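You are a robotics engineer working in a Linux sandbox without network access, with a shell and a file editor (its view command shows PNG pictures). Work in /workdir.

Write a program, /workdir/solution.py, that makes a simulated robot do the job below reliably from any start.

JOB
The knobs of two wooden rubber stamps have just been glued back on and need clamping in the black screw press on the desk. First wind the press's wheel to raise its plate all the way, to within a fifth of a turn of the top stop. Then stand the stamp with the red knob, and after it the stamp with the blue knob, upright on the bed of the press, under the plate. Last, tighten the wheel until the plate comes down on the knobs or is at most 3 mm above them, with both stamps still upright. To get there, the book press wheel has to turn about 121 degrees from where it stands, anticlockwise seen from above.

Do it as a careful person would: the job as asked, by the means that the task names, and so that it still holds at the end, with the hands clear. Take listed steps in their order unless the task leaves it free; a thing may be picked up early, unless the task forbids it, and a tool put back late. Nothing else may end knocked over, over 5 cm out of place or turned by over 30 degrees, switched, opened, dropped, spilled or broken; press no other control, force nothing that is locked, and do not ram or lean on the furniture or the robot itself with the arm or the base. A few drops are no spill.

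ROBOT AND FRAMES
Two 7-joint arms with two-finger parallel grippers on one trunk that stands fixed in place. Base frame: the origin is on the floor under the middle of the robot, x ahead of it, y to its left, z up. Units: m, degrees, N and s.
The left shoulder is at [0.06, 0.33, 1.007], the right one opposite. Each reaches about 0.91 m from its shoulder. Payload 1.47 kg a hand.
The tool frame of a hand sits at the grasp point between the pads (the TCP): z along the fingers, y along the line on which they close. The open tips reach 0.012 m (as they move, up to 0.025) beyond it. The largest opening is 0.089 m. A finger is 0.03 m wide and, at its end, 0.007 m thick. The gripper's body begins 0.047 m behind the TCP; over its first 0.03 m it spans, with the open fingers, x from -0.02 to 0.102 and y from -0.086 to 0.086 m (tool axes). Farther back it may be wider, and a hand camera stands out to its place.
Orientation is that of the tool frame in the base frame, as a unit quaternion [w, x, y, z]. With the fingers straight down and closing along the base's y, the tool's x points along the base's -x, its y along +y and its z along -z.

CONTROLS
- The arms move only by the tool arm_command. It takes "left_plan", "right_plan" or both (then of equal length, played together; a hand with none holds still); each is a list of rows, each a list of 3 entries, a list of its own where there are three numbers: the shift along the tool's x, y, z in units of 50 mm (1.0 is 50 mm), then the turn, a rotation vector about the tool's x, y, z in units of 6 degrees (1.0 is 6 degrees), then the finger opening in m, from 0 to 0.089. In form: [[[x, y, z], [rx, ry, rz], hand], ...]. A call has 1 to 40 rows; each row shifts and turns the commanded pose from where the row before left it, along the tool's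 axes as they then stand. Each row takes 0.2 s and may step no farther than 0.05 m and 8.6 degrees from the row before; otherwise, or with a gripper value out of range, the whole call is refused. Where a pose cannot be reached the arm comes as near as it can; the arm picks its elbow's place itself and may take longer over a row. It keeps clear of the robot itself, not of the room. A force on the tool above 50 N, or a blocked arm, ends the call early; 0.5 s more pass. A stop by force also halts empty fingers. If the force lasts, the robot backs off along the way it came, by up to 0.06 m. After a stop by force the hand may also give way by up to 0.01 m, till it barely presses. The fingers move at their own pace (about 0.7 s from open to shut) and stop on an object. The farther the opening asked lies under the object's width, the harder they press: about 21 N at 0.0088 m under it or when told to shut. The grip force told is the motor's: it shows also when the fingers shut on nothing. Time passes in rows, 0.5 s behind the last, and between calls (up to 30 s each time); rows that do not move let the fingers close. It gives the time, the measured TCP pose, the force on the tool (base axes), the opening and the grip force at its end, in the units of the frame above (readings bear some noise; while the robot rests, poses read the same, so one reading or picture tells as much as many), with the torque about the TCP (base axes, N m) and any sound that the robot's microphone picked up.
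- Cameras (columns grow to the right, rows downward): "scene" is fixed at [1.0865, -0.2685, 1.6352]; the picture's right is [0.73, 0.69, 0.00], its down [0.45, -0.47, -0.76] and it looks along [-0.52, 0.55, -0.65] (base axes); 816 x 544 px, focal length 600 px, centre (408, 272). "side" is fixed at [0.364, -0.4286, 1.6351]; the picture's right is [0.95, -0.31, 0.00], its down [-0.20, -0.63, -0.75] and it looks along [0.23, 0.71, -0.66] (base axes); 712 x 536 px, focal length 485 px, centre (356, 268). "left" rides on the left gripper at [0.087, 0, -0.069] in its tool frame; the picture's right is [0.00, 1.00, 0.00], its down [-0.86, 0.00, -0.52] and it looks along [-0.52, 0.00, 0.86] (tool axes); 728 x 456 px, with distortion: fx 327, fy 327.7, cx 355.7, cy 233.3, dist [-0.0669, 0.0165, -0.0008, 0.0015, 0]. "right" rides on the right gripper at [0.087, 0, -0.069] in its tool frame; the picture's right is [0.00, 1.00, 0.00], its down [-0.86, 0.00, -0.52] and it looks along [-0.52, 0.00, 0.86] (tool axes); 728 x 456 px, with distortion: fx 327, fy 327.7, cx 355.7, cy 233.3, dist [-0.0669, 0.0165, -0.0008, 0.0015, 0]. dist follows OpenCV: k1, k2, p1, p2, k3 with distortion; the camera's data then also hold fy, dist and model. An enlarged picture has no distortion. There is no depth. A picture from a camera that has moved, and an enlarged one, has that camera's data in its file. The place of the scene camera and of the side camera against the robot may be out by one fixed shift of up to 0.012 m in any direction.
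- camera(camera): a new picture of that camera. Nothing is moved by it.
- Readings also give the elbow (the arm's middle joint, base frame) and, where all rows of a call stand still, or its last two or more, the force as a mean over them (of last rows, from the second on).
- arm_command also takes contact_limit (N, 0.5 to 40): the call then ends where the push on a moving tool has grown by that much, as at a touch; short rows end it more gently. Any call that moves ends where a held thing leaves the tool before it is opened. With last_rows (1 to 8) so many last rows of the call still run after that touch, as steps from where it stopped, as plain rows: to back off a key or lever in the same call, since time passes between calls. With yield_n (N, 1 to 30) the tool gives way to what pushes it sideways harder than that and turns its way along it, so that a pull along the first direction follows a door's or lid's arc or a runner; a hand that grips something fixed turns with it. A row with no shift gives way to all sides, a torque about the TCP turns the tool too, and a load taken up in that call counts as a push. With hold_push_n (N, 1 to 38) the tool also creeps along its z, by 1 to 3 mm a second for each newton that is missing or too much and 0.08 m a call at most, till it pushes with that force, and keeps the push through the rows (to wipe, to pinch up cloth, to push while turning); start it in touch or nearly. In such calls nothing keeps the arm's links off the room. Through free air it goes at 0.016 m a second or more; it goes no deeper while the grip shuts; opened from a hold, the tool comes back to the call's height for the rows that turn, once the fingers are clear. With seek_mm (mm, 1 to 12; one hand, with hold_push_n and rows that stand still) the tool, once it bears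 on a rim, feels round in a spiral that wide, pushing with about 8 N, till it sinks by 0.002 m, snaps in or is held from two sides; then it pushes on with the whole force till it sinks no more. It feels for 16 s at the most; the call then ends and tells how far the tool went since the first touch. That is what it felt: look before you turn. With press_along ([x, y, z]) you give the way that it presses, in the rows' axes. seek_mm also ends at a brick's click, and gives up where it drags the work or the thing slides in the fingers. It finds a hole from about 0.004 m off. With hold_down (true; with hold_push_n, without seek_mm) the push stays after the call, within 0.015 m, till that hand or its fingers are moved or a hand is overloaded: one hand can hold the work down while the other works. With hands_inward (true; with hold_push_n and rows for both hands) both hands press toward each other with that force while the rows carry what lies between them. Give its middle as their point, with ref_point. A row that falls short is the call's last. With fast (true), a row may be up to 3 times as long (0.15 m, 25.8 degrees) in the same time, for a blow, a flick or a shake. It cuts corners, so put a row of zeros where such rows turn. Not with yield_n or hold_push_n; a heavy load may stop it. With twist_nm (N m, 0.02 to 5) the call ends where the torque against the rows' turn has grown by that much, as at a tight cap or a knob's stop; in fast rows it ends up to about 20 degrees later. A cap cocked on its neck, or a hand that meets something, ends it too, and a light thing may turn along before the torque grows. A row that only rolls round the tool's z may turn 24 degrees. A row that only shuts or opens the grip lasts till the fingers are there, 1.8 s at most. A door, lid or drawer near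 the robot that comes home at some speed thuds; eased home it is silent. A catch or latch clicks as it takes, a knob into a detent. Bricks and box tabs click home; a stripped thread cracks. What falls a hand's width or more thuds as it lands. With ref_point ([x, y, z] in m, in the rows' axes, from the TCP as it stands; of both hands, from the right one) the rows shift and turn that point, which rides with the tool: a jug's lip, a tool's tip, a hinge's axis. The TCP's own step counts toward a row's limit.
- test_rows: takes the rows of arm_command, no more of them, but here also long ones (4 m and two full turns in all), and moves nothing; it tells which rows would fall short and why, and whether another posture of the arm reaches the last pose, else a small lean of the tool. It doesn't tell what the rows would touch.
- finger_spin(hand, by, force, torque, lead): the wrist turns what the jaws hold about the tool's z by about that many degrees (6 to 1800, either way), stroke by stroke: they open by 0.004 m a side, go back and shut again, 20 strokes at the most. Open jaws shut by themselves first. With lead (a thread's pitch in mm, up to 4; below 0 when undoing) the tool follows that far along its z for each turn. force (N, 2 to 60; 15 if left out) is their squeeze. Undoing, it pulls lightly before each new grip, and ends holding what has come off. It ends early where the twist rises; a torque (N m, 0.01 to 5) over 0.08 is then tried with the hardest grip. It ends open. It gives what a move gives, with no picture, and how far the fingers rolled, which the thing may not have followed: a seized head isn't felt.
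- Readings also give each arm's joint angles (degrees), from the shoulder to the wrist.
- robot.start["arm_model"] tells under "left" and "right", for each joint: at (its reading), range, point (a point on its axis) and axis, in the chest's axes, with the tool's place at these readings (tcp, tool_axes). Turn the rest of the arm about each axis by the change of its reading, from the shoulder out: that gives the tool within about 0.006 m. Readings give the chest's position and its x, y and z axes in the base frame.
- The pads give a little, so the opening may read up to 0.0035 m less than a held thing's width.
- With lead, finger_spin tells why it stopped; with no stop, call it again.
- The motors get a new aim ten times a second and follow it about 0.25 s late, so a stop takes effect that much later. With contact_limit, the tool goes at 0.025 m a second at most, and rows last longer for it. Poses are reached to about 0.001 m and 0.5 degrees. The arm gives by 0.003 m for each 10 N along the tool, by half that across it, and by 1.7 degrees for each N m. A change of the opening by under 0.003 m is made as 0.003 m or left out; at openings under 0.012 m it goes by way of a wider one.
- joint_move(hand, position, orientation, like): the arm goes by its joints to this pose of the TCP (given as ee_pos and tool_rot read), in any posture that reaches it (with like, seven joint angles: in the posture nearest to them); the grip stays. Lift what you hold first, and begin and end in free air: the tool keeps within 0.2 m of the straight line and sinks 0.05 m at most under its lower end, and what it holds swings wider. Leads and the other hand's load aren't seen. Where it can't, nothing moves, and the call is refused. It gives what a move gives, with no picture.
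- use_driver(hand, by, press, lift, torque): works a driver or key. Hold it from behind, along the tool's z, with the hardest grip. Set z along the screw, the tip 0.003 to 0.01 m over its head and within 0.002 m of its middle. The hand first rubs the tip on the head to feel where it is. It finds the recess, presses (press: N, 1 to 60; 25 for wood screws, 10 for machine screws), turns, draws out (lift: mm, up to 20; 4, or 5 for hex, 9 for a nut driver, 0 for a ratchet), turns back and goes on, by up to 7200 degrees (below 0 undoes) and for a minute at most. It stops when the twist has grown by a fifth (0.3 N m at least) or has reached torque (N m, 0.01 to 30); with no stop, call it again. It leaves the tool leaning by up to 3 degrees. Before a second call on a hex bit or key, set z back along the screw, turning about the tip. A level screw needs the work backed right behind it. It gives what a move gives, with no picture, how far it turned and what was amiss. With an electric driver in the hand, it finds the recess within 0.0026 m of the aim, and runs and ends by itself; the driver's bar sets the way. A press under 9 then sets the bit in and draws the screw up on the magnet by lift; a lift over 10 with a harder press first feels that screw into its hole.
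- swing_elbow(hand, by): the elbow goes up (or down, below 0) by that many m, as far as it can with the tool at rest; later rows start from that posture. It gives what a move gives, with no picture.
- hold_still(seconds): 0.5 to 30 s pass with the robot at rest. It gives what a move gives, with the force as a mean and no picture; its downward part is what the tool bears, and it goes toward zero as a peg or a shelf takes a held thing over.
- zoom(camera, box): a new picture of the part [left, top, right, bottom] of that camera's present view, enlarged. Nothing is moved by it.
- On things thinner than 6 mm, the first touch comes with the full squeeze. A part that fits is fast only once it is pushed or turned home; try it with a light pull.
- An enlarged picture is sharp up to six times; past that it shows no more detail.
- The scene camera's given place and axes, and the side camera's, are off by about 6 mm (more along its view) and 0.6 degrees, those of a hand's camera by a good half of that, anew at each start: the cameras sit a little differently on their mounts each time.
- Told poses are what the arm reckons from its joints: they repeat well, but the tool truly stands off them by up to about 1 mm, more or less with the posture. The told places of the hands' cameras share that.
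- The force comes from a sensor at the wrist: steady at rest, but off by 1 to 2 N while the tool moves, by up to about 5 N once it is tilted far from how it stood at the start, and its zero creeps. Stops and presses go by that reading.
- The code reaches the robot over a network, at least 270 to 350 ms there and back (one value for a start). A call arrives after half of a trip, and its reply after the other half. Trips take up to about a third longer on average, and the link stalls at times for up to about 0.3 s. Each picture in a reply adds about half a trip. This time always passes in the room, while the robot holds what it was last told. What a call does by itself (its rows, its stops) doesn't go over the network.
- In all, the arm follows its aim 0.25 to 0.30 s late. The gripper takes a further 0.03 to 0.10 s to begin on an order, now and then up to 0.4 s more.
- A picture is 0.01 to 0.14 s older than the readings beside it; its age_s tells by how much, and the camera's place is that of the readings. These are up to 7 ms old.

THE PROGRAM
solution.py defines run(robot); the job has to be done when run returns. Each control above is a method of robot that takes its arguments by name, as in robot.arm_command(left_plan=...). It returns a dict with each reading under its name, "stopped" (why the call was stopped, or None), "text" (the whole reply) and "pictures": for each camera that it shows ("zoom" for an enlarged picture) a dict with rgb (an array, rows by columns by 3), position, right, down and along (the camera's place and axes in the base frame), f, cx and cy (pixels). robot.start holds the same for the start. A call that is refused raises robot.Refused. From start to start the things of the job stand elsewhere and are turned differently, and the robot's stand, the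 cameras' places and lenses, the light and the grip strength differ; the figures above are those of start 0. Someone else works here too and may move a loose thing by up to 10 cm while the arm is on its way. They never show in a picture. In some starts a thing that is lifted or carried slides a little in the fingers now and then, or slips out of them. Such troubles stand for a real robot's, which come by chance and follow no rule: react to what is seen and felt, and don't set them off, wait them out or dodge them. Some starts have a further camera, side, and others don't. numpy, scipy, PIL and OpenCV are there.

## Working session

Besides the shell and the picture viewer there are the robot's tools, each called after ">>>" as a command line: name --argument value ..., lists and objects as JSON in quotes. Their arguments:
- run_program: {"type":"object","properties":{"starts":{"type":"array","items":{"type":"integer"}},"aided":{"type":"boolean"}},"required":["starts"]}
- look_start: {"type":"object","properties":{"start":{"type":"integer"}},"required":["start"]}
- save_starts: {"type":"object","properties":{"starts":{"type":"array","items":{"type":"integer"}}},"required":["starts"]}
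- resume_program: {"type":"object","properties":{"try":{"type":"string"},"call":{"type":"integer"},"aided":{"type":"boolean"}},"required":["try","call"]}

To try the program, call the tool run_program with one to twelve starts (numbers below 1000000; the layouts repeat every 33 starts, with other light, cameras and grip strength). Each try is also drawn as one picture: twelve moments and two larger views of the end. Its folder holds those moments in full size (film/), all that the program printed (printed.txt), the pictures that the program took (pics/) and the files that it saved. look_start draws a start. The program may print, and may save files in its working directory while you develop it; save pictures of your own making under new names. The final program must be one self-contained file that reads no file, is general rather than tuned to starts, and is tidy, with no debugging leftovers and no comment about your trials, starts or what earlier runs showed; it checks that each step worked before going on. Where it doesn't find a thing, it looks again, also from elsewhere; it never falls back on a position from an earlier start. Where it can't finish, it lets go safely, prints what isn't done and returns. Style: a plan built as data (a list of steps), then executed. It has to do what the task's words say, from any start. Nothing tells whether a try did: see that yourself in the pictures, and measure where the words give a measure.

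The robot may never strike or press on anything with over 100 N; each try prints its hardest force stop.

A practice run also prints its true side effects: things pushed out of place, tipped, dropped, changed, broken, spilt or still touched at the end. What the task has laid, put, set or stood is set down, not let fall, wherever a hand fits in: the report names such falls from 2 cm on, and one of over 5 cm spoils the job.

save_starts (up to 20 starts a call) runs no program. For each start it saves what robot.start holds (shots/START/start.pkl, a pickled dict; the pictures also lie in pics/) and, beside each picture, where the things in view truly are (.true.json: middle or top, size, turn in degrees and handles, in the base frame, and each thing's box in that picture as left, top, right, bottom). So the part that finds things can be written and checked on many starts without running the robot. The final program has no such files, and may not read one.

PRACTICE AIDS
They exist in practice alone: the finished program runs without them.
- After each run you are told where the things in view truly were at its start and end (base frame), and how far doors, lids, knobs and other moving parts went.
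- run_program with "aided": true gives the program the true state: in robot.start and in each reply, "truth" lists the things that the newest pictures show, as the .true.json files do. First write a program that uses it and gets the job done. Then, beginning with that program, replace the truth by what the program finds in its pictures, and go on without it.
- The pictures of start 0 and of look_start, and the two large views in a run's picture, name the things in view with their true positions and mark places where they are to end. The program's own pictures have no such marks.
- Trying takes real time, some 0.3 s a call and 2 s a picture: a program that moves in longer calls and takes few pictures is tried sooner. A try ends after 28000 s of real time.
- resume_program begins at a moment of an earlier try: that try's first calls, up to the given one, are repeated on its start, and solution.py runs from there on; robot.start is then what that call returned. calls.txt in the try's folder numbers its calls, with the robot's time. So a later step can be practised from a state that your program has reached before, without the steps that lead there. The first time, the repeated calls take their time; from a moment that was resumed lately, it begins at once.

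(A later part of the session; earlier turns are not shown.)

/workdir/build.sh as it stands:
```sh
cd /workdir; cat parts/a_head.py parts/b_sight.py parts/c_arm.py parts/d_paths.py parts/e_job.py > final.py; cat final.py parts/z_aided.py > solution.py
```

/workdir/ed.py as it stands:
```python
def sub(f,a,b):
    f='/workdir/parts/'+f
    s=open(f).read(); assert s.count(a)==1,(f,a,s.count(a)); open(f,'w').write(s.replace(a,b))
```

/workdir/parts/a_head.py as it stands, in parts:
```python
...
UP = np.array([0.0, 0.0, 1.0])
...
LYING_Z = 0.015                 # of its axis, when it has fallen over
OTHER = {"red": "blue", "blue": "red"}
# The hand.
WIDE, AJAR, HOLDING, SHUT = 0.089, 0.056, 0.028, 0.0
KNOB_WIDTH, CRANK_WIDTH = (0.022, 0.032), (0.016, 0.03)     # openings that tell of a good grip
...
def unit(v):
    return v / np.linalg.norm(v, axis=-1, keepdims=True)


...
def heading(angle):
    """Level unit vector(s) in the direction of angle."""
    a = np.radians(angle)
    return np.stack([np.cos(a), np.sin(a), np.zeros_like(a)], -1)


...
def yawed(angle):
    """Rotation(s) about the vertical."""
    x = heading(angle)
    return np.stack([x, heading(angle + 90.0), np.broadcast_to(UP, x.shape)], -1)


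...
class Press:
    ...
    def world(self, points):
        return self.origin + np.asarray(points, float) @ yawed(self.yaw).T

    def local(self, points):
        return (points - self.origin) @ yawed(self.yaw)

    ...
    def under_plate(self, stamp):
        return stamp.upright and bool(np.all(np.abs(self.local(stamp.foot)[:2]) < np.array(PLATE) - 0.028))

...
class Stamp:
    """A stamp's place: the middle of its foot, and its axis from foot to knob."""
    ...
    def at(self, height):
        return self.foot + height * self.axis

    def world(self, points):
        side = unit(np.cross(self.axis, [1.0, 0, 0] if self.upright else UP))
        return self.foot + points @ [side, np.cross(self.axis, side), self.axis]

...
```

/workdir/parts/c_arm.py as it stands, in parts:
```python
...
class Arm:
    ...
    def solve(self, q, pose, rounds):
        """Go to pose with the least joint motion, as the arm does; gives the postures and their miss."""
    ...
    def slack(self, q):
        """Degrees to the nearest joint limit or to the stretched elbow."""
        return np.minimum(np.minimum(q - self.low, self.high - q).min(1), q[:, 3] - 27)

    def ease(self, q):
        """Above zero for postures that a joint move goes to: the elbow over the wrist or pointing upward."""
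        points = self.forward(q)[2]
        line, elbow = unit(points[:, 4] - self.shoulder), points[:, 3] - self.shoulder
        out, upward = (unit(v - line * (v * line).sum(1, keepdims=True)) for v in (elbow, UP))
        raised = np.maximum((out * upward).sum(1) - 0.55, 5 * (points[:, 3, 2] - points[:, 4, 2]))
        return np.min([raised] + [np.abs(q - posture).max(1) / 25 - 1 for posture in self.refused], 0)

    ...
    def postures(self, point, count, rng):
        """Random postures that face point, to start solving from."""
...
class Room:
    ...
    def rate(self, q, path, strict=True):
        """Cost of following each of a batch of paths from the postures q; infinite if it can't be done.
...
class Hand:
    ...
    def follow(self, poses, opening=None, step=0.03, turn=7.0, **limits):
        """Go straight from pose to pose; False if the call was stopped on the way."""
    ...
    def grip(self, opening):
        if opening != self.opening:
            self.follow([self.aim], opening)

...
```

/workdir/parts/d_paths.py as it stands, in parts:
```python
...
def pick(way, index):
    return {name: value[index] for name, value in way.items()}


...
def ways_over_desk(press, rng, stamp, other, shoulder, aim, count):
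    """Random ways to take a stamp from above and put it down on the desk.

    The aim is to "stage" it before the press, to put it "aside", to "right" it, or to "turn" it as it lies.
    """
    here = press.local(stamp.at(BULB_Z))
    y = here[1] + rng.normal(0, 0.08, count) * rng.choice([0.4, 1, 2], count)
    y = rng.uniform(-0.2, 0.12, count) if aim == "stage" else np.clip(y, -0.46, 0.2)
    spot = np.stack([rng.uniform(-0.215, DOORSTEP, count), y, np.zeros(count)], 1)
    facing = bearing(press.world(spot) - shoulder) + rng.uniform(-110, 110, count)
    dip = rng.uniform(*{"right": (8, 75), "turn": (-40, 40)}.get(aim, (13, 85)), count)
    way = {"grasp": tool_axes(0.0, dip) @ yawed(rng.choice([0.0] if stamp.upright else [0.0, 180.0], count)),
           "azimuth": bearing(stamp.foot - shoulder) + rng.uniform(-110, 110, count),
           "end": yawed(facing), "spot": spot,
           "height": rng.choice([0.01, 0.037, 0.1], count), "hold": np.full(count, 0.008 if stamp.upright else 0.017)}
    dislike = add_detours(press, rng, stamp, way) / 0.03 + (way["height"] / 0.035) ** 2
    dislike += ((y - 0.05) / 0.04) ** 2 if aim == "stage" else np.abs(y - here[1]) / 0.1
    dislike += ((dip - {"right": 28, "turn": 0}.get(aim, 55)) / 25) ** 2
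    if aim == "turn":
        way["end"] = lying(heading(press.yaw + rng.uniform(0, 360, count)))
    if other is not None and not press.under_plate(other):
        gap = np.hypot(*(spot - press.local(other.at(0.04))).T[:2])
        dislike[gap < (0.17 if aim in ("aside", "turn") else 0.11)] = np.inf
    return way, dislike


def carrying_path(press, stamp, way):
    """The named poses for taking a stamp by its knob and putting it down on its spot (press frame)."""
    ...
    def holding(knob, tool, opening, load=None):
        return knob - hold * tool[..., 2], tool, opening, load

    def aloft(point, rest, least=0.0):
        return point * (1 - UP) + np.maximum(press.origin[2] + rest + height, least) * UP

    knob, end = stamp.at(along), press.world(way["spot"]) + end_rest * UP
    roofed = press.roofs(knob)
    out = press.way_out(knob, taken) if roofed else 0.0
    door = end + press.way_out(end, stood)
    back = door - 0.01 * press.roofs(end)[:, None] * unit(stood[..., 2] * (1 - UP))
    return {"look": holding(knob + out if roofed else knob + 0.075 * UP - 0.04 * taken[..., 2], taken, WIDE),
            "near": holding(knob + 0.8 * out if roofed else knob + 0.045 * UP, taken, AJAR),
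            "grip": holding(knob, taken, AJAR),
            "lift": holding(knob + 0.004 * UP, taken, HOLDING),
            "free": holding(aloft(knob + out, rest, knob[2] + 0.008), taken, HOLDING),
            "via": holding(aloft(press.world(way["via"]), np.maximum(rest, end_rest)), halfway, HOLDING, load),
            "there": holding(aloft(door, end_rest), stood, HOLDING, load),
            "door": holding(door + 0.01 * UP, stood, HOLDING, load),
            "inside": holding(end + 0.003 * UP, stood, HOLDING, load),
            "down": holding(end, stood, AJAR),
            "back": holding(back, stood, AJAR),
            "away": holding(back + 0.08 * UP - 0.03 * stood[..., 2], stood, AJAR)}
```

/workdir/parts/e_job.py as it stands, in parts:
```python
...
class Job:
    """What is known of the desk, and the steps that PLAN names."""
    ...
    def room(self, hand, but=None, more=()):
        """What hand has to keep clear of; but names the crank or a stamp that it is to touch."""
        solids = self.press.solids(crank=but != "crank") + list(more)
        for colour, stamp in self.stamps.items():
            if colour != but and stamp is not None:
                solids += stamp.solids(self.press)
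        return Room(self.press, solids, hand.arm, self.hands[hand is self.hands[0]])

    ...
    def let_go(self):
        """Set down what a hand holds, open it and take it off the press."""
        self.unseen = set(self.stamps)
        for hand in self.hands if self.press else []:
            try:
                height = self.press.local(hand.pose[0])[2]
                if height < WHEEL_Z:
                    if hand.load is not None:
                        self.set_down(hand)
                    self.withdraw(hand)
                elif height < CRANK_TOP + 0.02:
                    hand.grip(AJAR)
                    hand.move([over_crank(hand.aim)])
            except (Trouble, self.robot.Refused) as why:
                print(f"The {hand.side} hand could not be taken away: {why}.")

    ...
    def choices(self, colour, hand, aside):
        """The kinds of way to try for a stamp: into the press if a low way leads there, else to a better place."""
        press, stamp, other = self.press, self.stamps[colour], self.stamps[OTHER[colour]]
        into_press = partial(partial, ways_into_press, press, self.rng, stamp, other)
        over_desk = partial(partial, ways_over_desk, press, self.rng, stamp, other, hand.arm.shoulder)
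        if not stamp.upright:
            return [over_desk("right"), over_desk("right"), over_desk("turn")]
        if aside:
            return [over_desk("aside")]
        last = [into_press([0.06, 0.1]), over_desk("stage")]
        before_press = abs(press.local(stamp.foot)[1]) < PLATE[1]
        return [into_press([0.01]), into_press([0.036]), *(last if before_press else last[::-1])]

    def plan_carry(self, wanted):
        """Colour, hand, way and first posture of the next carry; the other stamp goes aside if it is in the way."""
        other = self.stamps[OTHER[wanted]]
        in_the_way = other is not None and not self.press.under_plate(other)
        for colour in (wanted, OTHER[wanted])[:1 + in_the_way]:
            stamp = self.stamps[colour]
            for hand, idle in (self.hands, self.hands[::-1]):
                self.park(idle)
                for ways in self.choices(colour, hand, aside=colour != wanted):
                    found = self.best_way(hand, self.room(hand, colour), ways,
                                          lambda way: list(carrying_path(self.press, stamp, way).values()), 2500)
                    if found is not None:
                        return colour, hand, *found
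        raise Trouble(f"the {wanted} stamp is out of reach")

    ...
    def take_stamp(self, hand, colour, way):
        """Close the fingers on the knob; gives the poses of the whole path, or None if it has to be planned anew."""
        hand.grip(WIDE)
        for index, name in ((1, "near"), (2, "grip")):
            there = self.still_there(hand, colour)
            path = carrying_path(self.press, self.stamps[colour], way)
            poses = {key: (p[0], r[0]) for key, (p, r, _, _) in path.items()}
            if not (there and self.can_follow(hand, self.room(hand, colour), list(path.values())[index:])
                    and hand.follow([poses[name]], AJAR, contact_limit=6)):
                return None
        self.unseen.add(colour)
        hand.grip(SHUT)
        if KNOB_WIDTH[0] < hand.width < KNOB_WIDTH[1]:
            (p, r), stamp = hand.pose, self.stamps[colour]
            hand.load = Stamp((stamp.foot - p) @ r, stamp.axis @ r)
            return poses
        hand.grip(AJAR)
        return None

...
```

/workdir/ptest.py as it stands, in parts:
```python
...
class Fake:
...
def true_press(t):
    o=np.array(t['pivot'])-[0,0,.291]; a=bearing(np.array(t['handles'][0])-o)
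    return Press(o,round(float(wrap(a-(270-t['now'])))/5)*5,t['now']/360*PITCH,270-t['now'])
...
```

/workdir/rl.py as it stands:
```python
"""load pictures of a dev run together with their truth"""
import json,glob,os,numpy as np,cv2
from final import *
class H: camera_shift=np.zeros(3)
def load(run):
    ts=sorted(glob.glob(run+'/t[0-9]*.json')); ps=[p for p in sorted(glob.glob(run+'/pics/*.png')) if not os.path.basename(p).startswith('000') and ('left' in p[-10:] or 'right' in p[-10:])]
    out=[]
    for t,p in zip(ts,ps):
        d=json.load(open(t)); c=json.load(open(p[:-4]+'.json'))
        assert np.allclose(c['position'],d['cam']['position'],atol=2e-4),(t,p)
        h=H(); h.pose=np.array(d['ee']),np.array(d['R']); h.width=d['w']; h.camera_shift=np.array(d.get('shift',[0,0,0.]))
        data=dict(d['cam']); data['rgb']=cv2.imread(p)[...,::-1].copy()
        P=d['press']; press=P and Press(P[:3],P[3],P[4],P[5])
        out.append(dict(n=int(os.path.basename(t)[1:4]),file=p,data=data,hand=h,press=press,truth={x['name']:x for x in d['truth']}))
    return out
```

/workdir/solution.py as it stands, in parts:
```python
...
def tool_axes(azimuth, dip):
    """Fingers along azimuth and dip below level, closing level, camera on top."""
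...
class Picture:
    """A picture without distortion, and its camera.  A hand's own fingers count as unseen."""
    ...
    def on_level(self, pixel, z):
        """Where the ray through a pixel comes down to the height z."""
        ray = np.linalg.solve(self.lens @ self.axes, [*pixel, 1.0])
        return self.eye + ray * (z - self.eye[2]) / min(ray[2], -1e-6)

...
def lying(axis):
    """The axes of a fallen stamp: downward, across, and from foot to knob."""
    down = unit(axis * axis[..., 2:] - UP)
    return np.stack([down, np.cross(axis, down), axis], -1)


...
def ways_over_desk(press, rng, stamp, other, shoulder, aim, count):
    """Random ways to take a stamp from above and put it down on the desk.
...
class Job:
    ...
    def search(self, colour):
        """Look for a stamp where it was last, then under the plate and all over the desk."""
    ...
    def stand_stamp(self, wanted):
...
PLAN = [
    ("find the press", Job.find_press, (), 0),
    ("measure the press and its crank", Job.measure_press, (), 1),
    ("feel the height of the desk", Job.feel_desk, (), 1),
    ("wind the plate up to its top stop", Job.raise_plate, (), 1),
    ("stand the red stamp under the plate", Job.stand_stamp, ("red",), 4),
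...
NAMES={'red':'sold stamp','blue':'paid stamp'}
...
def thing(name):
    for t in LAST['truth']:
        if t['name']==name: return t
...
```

```bash
cd /workdir && cat > e1.py <<'E'
from ed import sub
sub('a_head.py','WIDE, AJAR, HOLDING, SHUT = 0.089, 0.056, 0.028, 0.0','WIDE, AJAR, NARROW, HOLDING, SHUT = 0.089, 0.056, 0.046, 0.028, 0.0')
sub('d_paths.py','''           "end": yawed(facing), "spot": spot,
''','''           "end": yawed(facing), "spot": spot, "slant": rng.random((count, 2)),
''')
sub('d_paths.py','''    return {"look": holding(knob + out if roofed else knob + 0.075 * UP - 0.04 * taken[..., 2], taken, WIDE),
            "near": holding(knob + 0.8 * out if roofed else knob + 0.045 * UP, taken, AJAR),
            "grip": holding(knob, taken, AJAR),
''','''    if not stamp.upright:
        near = 0.03 * unit(way["slant"][:, :1] * UP - taken[..., 2])
        look, opening = near - 0.08 * unit(taken[..., 2] + way["slant"][:, 1:] * heading(press.yaw)), NARROW
    elif roofed:
        look, near, opening = out, 0.8 * out, AJAR
    else:
        look, near, opening = 0.075 * UP - 0.04 * taken[..., 2], 0.045 * UP, AJAR
    return {"look": holding(knob + look, taken, WIDE),
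            "near": holding(knob + near, taken, opening),
            "grip": holding(knob, taken, opening),
''')
sub('e_job.py','''hand.follow([poses[name]], AJAR, contact_limit=6)''','''hand.follow([poses[name]], path[name][2], contact_limit=6)''')
sub('e_job.py','''        hand.grip(AJAR)
        return None
''','''        hand.grip(path["grip"][2])
        return None
''')
sub('e_job.py','''        other = self.stamps[OTHER[wanted]]
        in_the_way = other is not None and not self.press.under_plate(other)
''','''        other = self.stamps[OTHER[wanted]]
        in_the_way = (other is not None and not self.press.under_plate(other)
                      and np.linalg.norm(other.at(0.04) - self.stamps[wanted].at(0.04)) < 0.15)
''')
E
python e1.py; sh build.sh; cat > mc2.py <<'E'
from ptest import *
def park(self,hand): hand.joints=np.array([15*np.sign(hand.arm.shoulder[1]),-30,0,75,0,105,0.])
Job.park=park
for n in map(int,sys.argv[1:]):
    r=Fake(n); J=Job(r); P=J.press=true_press(r.th['book press wheel']); P.drop=0; P.crank=270.
    J.hands.sort(key=lambda h:np.linalg.norm(h.arm.shoulder-P.origin)); [J.park(h) for h in J.hands]; h=J.hands[0]
    print(n,P.local(h.arm.shoulder))
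    for y in(-.42,-.3,-.1,.1):
        s=''
        for a in range(0,360,30):
            st=J.stamps['red']=Stamp(P.world([-.2,y,LYING_Z])-.059*heading(a+P.yaw),heading(a+P.yaw))
            way,dis=J.choices('red',h,False)[0](2500); pf=lambda w:list(carrying_path(P,st,w).values()); first=pf(way)[0]
            q,miss=h.arm.solve(h.arm.postures(first[0].mean(0),2500,J.rng),first,30); fine=np.flatnonzero((miss<.001)&(h.arm.slack(q)>8)&(h.arm.ease(q)>0))
            s+='%4d'%np.isfinite(J.room(h,'red').rate(q[fine],pf(pick(way,fine)))).sum()
        print('  y %.2f'%y,s,flush=True)
E
export OMP_NUM_THREADS=1; (python mc2.py 0 1 20 > mc1.txt 2>&1 &); python mc2.py 30 18 23 > mc2.txt 2>&1; sleep 5; echo "           0  30  60  90 120 150 180 210 240 270 300 330"; cat mc1.txt mc2.txt
```

```text
           0  30  60  90 120 150 180 210 240 270 300 330
0 [-0.7302 -0.03    0.247 ]
  y -0.42   12  32 164 159 142 124 138 129 136   0   0   6
  y -0.30   43 118 102 171 161 132 148 151 173 149  56  50
  y -0.10    0   0   8 146 159 134  81 119 162 194  48   0
30 [-0.514  -0.5506  0.2469]
  y -0.42   90  95  89  74  58  46   0   6  14   0   0  45
  y -0.30  158  93  76 159 149 128 111  14  32 127 147 178
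  y -0.10    0   0   2  53 121 108 104  86  75 136  18   0
Traceback (most recent call last):
  File "/workdir/mc2.py", line 14, in <module>
    s+='%4d'%np.isfinite(J.room(h,'red').rate(q[fine],pf(pick(way,fine)))).sum()
                         ~~~~~~~~~~~~~~~~~~~~^^^^^^^^^^^^^^^^^^^^^^^^^^^^
  File "/workdir/final.py", line 570, in rate
    steps = between((before[0][live], before[1][live]), (p[live], r[live]), 0.03, 9)
  File "/workdir/final.py", line 123, in between
    need = max(np.linalg.norm(p1 - p0, axis=-1).max() / step,
               ~~~~~~~~~~~~~~~~~~~~~~~~~~~~~~~~~~~~^^
ValueError: zero-size array to reduction operation maximum which has no identity
```

```bash
cd /workdir && cat mc1.txt; python - <<'E'
from ed import sub
sub('d_paths.py','rng.uniform(0, 360, count)))','rng.uniform(85, 140, count)))')
E
sh build.sh; export OMP_NUM_THREADS=1; (timeout 500 python mc.py fallen 1 70 > mc1.txt 2>&1 &); timeout 500 python mc.py fallen 2 70 > mc2.txt 2>&1; sleep 30; cat mc1.txt mc2.txt | grep -vE "\] (turn... )?right[(2)]* [0-9]+s"; cat mc1.txt mc2.txt | wc -l; cat mc1.txt mc2.txt | grep -c "turn... right"
```

```text
0 [-0.7302 -0.03    0.247 ]
  y -0.42   12  32 164 159 142 124 138 129 136   0   0   6
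  y -0.30   43 118 102 171 161 132 148 151 173 149  56  50
  y -0.10    0   0   8 146 159 134  81 119 162 194  48   0
  y 0.10    0   0  52 176 165 163 105 128 167 190   7   0
1 [-0.7301  0.1201  0.2471]
Traceback (most recent call last):
  File "/workdir/mc2.py", line 14, in <module>
    s+='%4d'%np.isfinite(J.room(h,'red').rate(q[fine],pf(pick(way,fine)))).sum()
                         ~~~~~~~~~~~~~~~~~~~~^^^^^^^^^^^^^^^^^^^^^^^^^^^^
  File "/workdir/final.py", line 570, in rate
    steps = between((before[0][live], before[1][live]), (p[live], r[live]), 0.03, 9)
  File "/workdir/final.py", line 123, in between
    need = max(np.linalg.norm(p1 - p0, axis=-1).max() / step,
               ~~~~~~~~~~~~~~~~~~~~~~~~~~~~~~~~~~~~^^
ValueError: zero-size array to reduction operation maximum which has no identity
15  red [-0.226 -0.463] dir 248 other [0.073 0.172] far:right(4) 4s
 8  red [-0.166 -0.406] dir 358 other [-0.005  0.046] other:aside(7) right 6s
29  red [-0.138 -0.446] dir  33 other [-0.075  0.061] far:right(4) 4s
21  red [-0.153 -0.456] dir   7 other [-0.029  0.109] far:right(4) 3s
32  red [-0.135 -0.48 ] dir   8 other [-0.127  0.143] FAIL 6s
14 blue [-0.161 -0.169] dir 299 other [0.081 0.224] FAIL 8s
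 9 blue [-0.162  0.054] dir  71 other [0.082 0.001] FAIL 7s
15  red [-0.214 -0.424] dir 257 other [0.061 0.133] far:right(4) 4s
29  red [-0.141 -0.452] dir  31 other [-0.072  0.067] far:right(4) 4s
23  red [-0.259 -0.384] dir 218 other [0.036 0.024] other:aside(7) right 8s
13  red [-0.116 -0.224] dir  25 other [-0.051  0.053] other:aside(7) FAIL 12s
23  red [-0.164 -0.009] dir  78 other [-0.059 -0.351] FAIL 6s
16  red [-0.204 -0.171] dir 114 other [-0.038 -0.017] other:aside(7) right 8s
32  red [-0.163 -0.427] dir  53 other [-0.099  0.09 ] far:right(4) 4s
25  red [-0.073 -0.46 ] dir 327 other [-0.163  0.166] far:turn(6) right 6s
26  red [-0.209 -0.505] dir 298 other [0.045 0.109] other:aside(7) FAIL 13s
23  red [-0.184 -0.39 ] dir  87 other [-0.038  0.03 ] other:aside(7) right 8s
17  red [-0.199 -0.263] dir  65 other [ 0.045 -0.042] other:aside(7) right 7s
15 blue [-0.121 -0.369] dir 292 other [0.041 0.424] far:right(4) 4s
20 blue [-0.153 -0.186] dir 334 other [0.073 0.241] FAIL 7s
137
27
```

```bash
cd /workdir && export OMP_NUM_THREADS=1; (timeout 500 python mc.py moved 1 70 > mc1.txt 2>&1 &); timeout 500 python mc.py moved 2 70 > mc2.txt 2>&1; sleep 30; cat mc1.txt mc2.txt | grep -vE "\] \[0.01\] [0-9]+s|\] \[0.036\]... [0-9]+s"; cat mc1.txt mc2.txt | wc -l; cat mc1.txt mc2.txt | grep -c "\] \[0.036"
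```

```text
23  red [-0.193 -0.449] dir  98 other [-0.03   0.089] stage(3) [0.01] 5s
20  red [-0.153 -0.285] dir 322 other [-0.083  0.139] stage(3) [0.01] 4s
29  red [-0.251 -0.459] dir 135 other [0.038 0.074] stage(3) [0.01] 4s
24  red [-0.205 -0.439] dir  38 other [0.021 0.06 ] stage(3) [0.01] 4s
20  red [-0.191 -0.21 ] dir  76 other [-0.045  0.064] stage(3) [0.01] 4s
29  red [-0.163 -0.491] dir   6 other [-0.05   0.106] stage(3) [0.01] 3s
23 blue [-0.162 -0.35 ] dir   9 other [0.082 0.405] stage(3) [0.036](2) 7s
23  red [-0.164 -0.416] dir  69 other [-0.059  0.056] stage(3) [0.01] 5s
23 blue [-0.191 -0.313] dir  56 other [0.111 0.368] stage(3) [0.036](2) 7s
23  red [-0.176 -0.422] dir  77 other [-0.047  0.062] stage(3) [0.01] 5s
24  red [-0.225 -0.443] dir  47 other [0.041 0.064] stage(3) [0.01] 5s
23  red [-0.2   -0.412] dir  99 other [-0.023  0.052] stage(3) [0.01] 4s
26  red [-0.196 -0.43 ] dir 347 other [0.032 0.034] stage(3) [0.01] 4s
20  red [-0.183 -0.294] dir 289 other [-0.053  0.148] stage(3) [0.01] 4s
20  red [-0.245 -0.255] dir 188 other [0.009 0.109] stage(3) [0.01] 4s
23  red [-0.225 -0.455] dir 146 other [0.002 0.095] stage(3) [0.01] 5s
23  red [-0.218 -0.502] dir 217 other [-0.005  0.142] stage(3) [0.01] 5s
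23 blue [-0.197 -0.338] dir  39 other [0.117 0.393] stage(3) [0.036](2) 7s
20  red [-0.248 -0.263] dir 197 other [0.012 0.118] stage(3) [0.01] 4s
23  red [-0.175 -0.433] dir  73 other [-0.048  0.073] stage(3) [0.01] 5s
20  red [-0.235 -0.291] dir 230 other [-0.001  0.145] stage(3) [0.01] 4s
20  red [-0.255 -0.304] dir 225 other [0.019 0.159] stage(3) [0.01] 4s
23  red [-0.155 -0.432] dir  55 other [-0.067  0.072] stage(3) [0.01] 5s
20  red [-0.17  -0.255] dir 346 other [-0.066  0.11 ] stage(3) [0.01] 4s
29  red [-0.191 -0.437] dir  68 other [-0.022  0.052] stage(3) [0.01] 4s
 4  red [-0.124 -0.293] dir  60 other [-0.091  0.022] stage(3) [0.01] 4s
20  red [-0.129 -0.228] dir  16 other [-0.107  0.082] stage(3) [0.01] 4s
20 blue [-0.239 -0.085] dir  92 other [0.159 0.14 ] stage(4) [0.06, 0.1](3) 9s
140
38
```

>>> resume_program --try "015_start11" --call 69 --aided true

```text
start 11: the program crashed; ended at 137 s after 0 calls; force stops 0; side effects: stamp sold tipped; picture: runs/020_start11/film.png
truly, at the start (base frame, m): book press wheel middle [0.786, 0.365, 1.046], turned to 140.5 degrees (shut 0.0, open 1425.0); sold stamp middle [0.59, -0.04, 0.8], turned -81.0 degrees; paid stamp middle [0.638, 0.034, 0.8], turned -152.0 degrees
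truly, at the end (base frame, m): book press wheel middle [0.79, 0.354, 1.046], turned to 0.0 degrees (shut 0.0, open 1425.0); sold stamp middle [0.667, -0.041, 0.775], turned -92.0 degrees; paid stamp middle [0.638, 0.034, 0.8], turned -152.0 degrees; typewriter z key middle [0.704, -0.236, 0.802], slid to -0.0 (shut 0.0, open 0.005); typewriter a key middle [0.73, -0.227, 0.81], slid to -0.0 (shut 0.0, open 0.005); typewriter q key middle [0.756, -0.218, 0.818], slid to -0.0 (shut 0.0, open 0.005); typewriter x key middle [0.704, -0.259, 0.802], slid to -0.0 (shut 0.0, open 0.005); typewriter s key middle [0.73, -0.25, 0.81], slid to -0.0 (shut 0.0, open 0.005); expired library card middle [0.856, -0.01, 0.793], turned 90.0 degrees; typewriter w key middle [0.756, -0.241, 0.818], slid to -0.0 (shut 0.0, open 0.005); typewriter c key middle [0.704, -0.283, 0.802], slid to -0.0 (shut 0.0, open 0.005); typewriter d key middle [0.73, -0.274, 0.81], slid to -0.0 (shut 0.0, open 0.005); typewriter e key middle [0.756, -0.265, 0.818], slid to -0.0 (shut 0.0, open 0.005); expired fuel card middle [0.89, -0.01, 0.793], turned 90.0 degrees; typewriter v key middle [0.704, -0.306, 0.802], slid to -0.0 (shut 0.0, open 0.005); typewriter f key middle [0.73, -0.297, 0.81], slid to -0.0 (shut 0.0, open 0.005)
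truly, parts that move: book press wheel turns from 0 (shut) to 1425 (open) degrees: 140.5 at the start, 0 to 140.6 on the way, 0 at the end; book press platen slides from 0 (shut) to 99 (open) mm: 9.8 at the start, 0 to 9.8 on the way, 0 at the end; top low filing cabinet drawer slides from 0 (shut) to 465 (open) mm: 0 at the start, 0 to 0 on the way, 0 at the end; typewriter q key slides from 0 (shut) to 5 (open) mm: -0 at the start, -0 to -0 on the way, -0 at the end; typewriter a key slides from 0 (shut) to 5 (open) mm: -0 at the start, -0 to -0 on the way, -0 at the end; typewriter w key slides from 0 (shut) to 5 (open) mm: -0 at the start, -0 to -0 on the way, -0 at the end; typewriter z key slides from 0 (shut) to 5 (open) mm: -0 at the start, -0 to -0 on the way, -0 at the end; typewriter s key slides from 0 (shut) to 5 (open) mm: -0 at the start, -0 to -0 on the way, -0 at the end

Traceback (most recent call last):
  File "solution.py", line 1366, in run
    with contextlib.redirect_stdout(out): _run(Spy(robot))
                                          ~~~~^^^^^^^^^^^^
  File "solution.py", line 1290, in run
    step(job, *arguments)
    ~~~~^^^^^^^^^^^^^^^^^
  File "solution.py", line 1019, in find_press
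    for near, fixed in self.overviews():
                       ~~~~~~~~~~~~~~^^
  File "solution.py", line 1011, in overviews
    near = [Picture(pictures[hand.side], hand) for hand in self.hands]
                    ~~~~~~~~^^^^^^^^^^^
KeyError: 'left'
```

```bash
cd /workdir && python - <<'E'
from rl import *
for e in load('runs/015_start11'):
    if e['n']==84:
        P=Picture(e['data'],e['hand']); raw=dict(e['data'])
        und=lambda p:cv2.undistortPoints(np.array([[p]],float),P.lens,np.array(raw['dist']),P=P.lens)[0,0]
        for p,z in(((502,212),.76),((500,196),.78),((594,152),.795),((510,105),.79),((497,40),.85)): print(e['press'].local(P.on_level(und(p),z)).round(3))
E
cat > parts/x_topple.py <<'E'

class Done(Exception): pass
_ch=Job.choices; MODE={'topple':False}
def topple_ways(job,colour,hand,a,count):
    way,dis=ways_over_desk(job.press,job.rng,job.stamps[colour],job.stamps[OTHER[colour]],hand.arm.shoulder,'stage' if MODE['stage'] else 'aside',count)
    dis=np.where(np.isfinite(dis),0.,np.inf)
    if not MODE['stage']: dis=np.where(np.hypot(*(way['spot']-job.press.local(job.stamps[OTHER[colour]].foot)).T[:2])>.09,np.abs(way['spot'][:,1]-job.press.local(job.stamps[colour].foot)[1])*10,np.inf)
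    way['end']=lying(heading(job.press.yaw+a+job.rng.uniform(-20,20,count))); way['spot'][:,2]=0.025; way['height'][:]=0.06
    way['spot'][:,0]=np.clip(-.2+.025*np.cos(np.radians(a)),-.225,-.181)
    way['grasp']=tool_axes(0.0,job.rng.uniform(10,50,count))
    return way,dis
def ch(self,colour,hand,aside):
    if MODE['topple']: return [partial(topple_ways,self,colour,hand,MODE['a']+d) for d in (0,30,-30,60,-60,120,180)]
    if self.stamps[colour].upright and not aside: raise Done
    return _ch(self,colour,hand,aside)
Job.choices=ch
_sd=Job.set_down
def sd(self,hand):
    r=_sd(self,hand); MODE['topple']=False; return r
Job.set_down=sd
def trial(job,colour,k):
    rng=np.random.default_rng(int(job.press.origin.sum()*1e6)+k)
    MODE.update(topple=True,a=rng.uniform(0,360),stage=rng.random()<.4); print('TRIAL',colour,MODE); job.search(colour)
    try: job.stand_stamp(colour)
    except Done:
        job.unseen.add(colour); job.search(colour); t=thing(NAMES[colour]); print('RESULT',t and (t['centre'],t['tilt']))
PLAN[3:]=[('trial',trial,(c,k),3+k) for k,c in enumerate(['red','blue','red','blue'])]
E
sh build.sh; cat parts/x_topple.py >> solution.py
```

```text
[-0.154 -0.537 -0.001]
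[-0.147 -0.528  0.019]
[-0.116 -0.617  0.034]
[-0.055 -0.556  0.029]
[-0.041 -0.523  0.089]
```

>>> run_program --starts '[11,20]' --aided true

```text
start 11: the program ran to its end; ended at 460 s after 213 calls; force stops 0; side effects: stamp paid tipped; picture: runs/021_start11/film.png
truly, at the start (base frame, m): book press wheel middle [0.786, 0.365, 1.046], turned to 140.5 degrees (shut 0.0, open 1425.0); sold stamp middle [0.59, -0.04, 0.8], turned -81.0 degrees; paid stamp middle [0.638, 0.034, 0.8], turned -152.0 degrees
truly, at the end (base frame, m): book press wheel middle [0.786, 0.365, 1.046], turned to 140.5 degrees (shut 0.0, open 1425.0); sold stamp middle [0.603, -0.103, 0.8], turned -167.0 degrees; paid stamp middle [0.796, 0.062, 0.783], turned 30.0 degrees
truly, parts that move: book press wheel turns from 0 (shut) to 1425 (open) degrees: 140.5 at the start, 140.5 to 140.5 on the way, 140.5 at the end; book press platen slides from 0 (shut) to 99 (open) mm: 9.8 at the start, 9.8 to 9.8 on the way, 9.8 at the end; top low filing cabinet drawer slides from 0 (shut) to 465 (open) mm: 0 at the start, 0 to 0 on the way, 0 at the end; typewriter z key slides from 0 (shut) to 5 (open) mm: -0 at the start, -0 to -0 on the way, -0 at the end; typewriter a key slides from 0 (shut) to 5 (open) mm: -0 at the start, -0 to -0 on the way, -0 at the end; typewriter q key slides from 0 (shut) to 5 (open) mm: -0 at the start, -0 to -0 on the way, -0 at the end; typewriter x key slides from 0 (shut) to 5 (open) mm: -0 at the start, -0 to -0 on the way, -0 at the end; typewriter s key slides from 0 (shut) to 5 (open) mm: -0 at the start, -0 to -0 on the way, -0 at the end
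TRIAL red {'topple': True, 'a': 180.52415715831373, 'stage': False}
RESULT ([0.603, -0.103, 0.8], 0)
TRIAL blue {'topple': True, 'a': 179.4918441383286, 'stage': False}
Could not trial: the blue stamp is out of reach.
TRIAL blue {'topple': True, 'a': 179.4918441383286, 'stage': False}
Could not trial: the blue stamp is out of reach.
TRIAL blue {'topple': True, 'a': 179.4918441383286, 'stage': False}
Could not trial: the blue stamp is out of reach.
TRIAL blue {'topple': True, 'a': 179.4918441383286, 'stage': False}
Could not trial: the blue stamp is out of reach.
TRIAL blue {'topple': True, 'a': 179.4918441383286, 'stage': False}
Could not trial: the blue stamp is out of reach.
TRIAL blue {'topple': True, 'a': 179.4918441383286, 'stage': False}
Could not trial: the blue stamp is out of reach.
TRIAL blue {'topple': True, 'a': 179.4918441383286, 'stage': False}
Could not trial: the blue stamp is out of reach.
TRIAL blue {'topple': True, 'a': 179.4918441383286, 'stage': False}
Could not trial: the blue stamp is out of reach.
TRIAL blue {'topple': True, 'a': 179.4918441383286, 'stage': False}
Could not trial: the blue stamp is out of reach.
Not done: trial; trial; trial.

start 20: the program ran to its end; ended at 457 s after 270 calls; force stops 0; side effects: none; picture: runs/021_start20/film.png
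truly, at the start (base frame, m): book press wheel middle [0.368, 0.814, 1.046], turned to 140.5 degrees (shut 0.0, open 1425.0); sold stamp middle [0.409, 0.496, 0.8], turned 162.0 degrees; paid stamp middle [0.311, 0.543, 0.8], turned -158.0 degrees
truly, at the end (base frame, m): book press wheel middle [0.368, 0.814, 1.046], turned to 140.5 degrees (shut 0.0, open 1425.0); sold stamp middle [0.437, 0.457, 0.8], turned -167.0 degrees; paid stamp middle [0.101, 0.816, 0.8], turned 105.0 degrees; book press platen middle [0.375, 0.813, 0.884], slid to 0.0098 (shut 0.0, open 0.099)
truly, parts that move: book press wheel turns from 0 (shut) to 1425 (open) degrees: 140.5 at the start, 140.5 to 140.5 on the way, 140.5 at the end; book press platen slides from 0 (shut) to 99 (open) mm: 9.8 at the start, 9.8 to 9.8 on the way, 9.8 at the end; top low filing cabinet drawer slides from 0 (shut) to 465 (open) mm: 0 at the start, 0 to 0 on the way, 0 at the end; typewriter z key slides from 0 (shut) to 5 (open) mm: -0 at the start, -0 to -0 on the way, -0 at the end; typewriter a key slides from 0 (shut) to 5 (open) mm: -0 at the start, -0 to -0 on the way, -0 at the end; typewriter q key slides from 0 (shut) to 5 (open) mm: -0 at the start, -0 to -0 on the way, -0 at the end; typewriter x key slides from 0 (shut) to 5 (open) mm: -0 at the start, -0 to -0 on the way, -0 at the end; typewriter s key slides from 0 (shut) to 5 (open) mm: -0 at the start, -0 to -0 on the way, -0 at the end
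TRIAL red {'topple': True, 'a': 67.66131643781476, 'stage': False}
RESULT ([0.422, 0.483, 0.8], 0)
TRIAL blue {'topple': True, 'a': 135.13443054828605, 'stage': True}
RESULT ([0.082, 0.816, 0.8], 0)
TRIAL red {'topple': True, 'a': 327.008978116493, 'stage': False}
RESULT ([0.437, 0.457, 0.8], 0)
TRIAL blue {'topple': True, 'a': 281.973642529032, 'stage': False}
RESULT ([0.101, 0.816, 0.8], 0)
Done: both stamps stand under the plate, which is down on their knobs.
```

```bash
cd /workdir; awk '/TRIAL blue/{f++} f==1' runs/021_start11/log.txt | grep -v "joint\|ROUTE\|STAMP red" | cut -c1-250 | head -70
```

```text
TRIAL blue {'topple': True, 'a': 179.4918441383286, 'stage': False}
  WAY   0.0s ({'tcp': [0.573, 0.038, 0.913]}, array([  48.,   29.,   -7.,   92.,  144.,  -33., -116.]))
#81 picture left
  STAMP blue (array([-0.151, -0.326,  0.   ]), array([0., 0., 1.])) ('true', [0.638, 0.034, 0.8], 0, 'err [ 1.6 -1.3  0.2]')
  WAY topple_ways  0.9s ({'grasp': [0.893, 0.0, -0.45], 'azimuth': -66.876, 'end': [-0.962, -0.275, 0.0], 'spot': [-0.225, -0.321, 0.025], 'slant': [0.161, 0.937], 'height': 0.06, 'hold': 0.008, 'via': [-0.142, -0.325, 0.0]}, array([  10.,   21.,    
#87 picture left
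  STAMP blue (array([-0.152, -0.328,  0.   ]), array([0., 0., 1.])) ('true', [0.638, 0.034, 0.8], 0, 'err [-0.2 -3.3  0.2]')
#88 157 arm_c l [0.635  0.0365 0.861 ] F [-0.1 -0.4 -0.7] w 0.056 [  14   30    4  111  102   43 -136]   
#89 picture left
  STAMP blue (array([-0.152, -0.328,  0.   ]), array([0., 0., 1.])) ('true', [0.638, 0.034, 0.8], 0, 'err [ 0.1 -3.1  0.2]')
#90 160 arm_c l [0.6347 0.037  0.8157] F [ 0.  -0.4 -0.4] w 0.056 [  13   36    4  109  105   44 -142]   
#91 161 arm_c l [0.6349 0.0373 0.8161] F [-0.5  0.1  1.9] w 0.0272 [  13   36    4  109  105   44 -142]   
#92 picture left
  HELD 0.0835 (1, array([-11.7,  -0.6,  10.3]))
#93 164 arm_c l [0.6346 0.0372 0.8752] F [ 0.  -0.4 -1.2] w 0.0272 [  13   28    4  111  100   43 -134]   
#94 169 arm_c l [0.633  0.0367 0.8736] F [ 0.3 -0.5  0. ] w 0.0 [  34   28  -11  101   31   36 -125]  stopped in row 19 (left hand): the held thing left the tool; the commanded pose is now the measured one 
#95 171 arm_c l [0.6273 0.047  0.981 ] F [ 0.  -0.3 -0.1] w 0.0 [  34   19  -13   97   24   49 -118]   
#96 172 arm_c l [0.6272 0.0466 0.9809] F [ 0.  -0.5  0. ] w 0.056 [  34   19  -13   97   24   49 -118]   
  WAY   0.0s ({'tcp': [0.562, 0.049, 0.892]}, array([ 59.,  24., -14., 114., 108., -24., -75.]))
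#102 181 arm_c l [0.562  0.0489 0.892 ] F [ 0.2 -0.7  0.1] w 0.0888 [ 58  24 -12 114 108 -24 -74]   
#103 picture left
  STAMP blue (array([ 0.011, -0.283,  0.   ]), array([0., 0., 1.])) ('true', [0.796, 0.062, 0.783], 108, 'err [ 5.4 13.8 17.2]')
  WAY   0.0s ({'tcp': [0.722, 0.093, 0.897]}, array([  10.,   48.,   30.,   69.,  123.,  -35., -130.]))
#107 picture left
  STAMP blue (array([-0.023, -0.312,  0.04 ]), array([ 0.81,  0.4 , -0.42])) ('true', [0.796, 0.062, 0.783], 108, 'err [ 3.9  0.4 -0.1]')
  WAY ways_over_desk right 1.0s None
  WAY ways_over_desk right 0.9s None
  WAY ways_over_desk turn 1.0s None
  WAY ways_over_desk right 1.0s None
  WAY ways_over_desk right 0.9s None
  WAY ways_over_desk turn 0.9s None
Could not trial: the blue stamp is out of reach.
```

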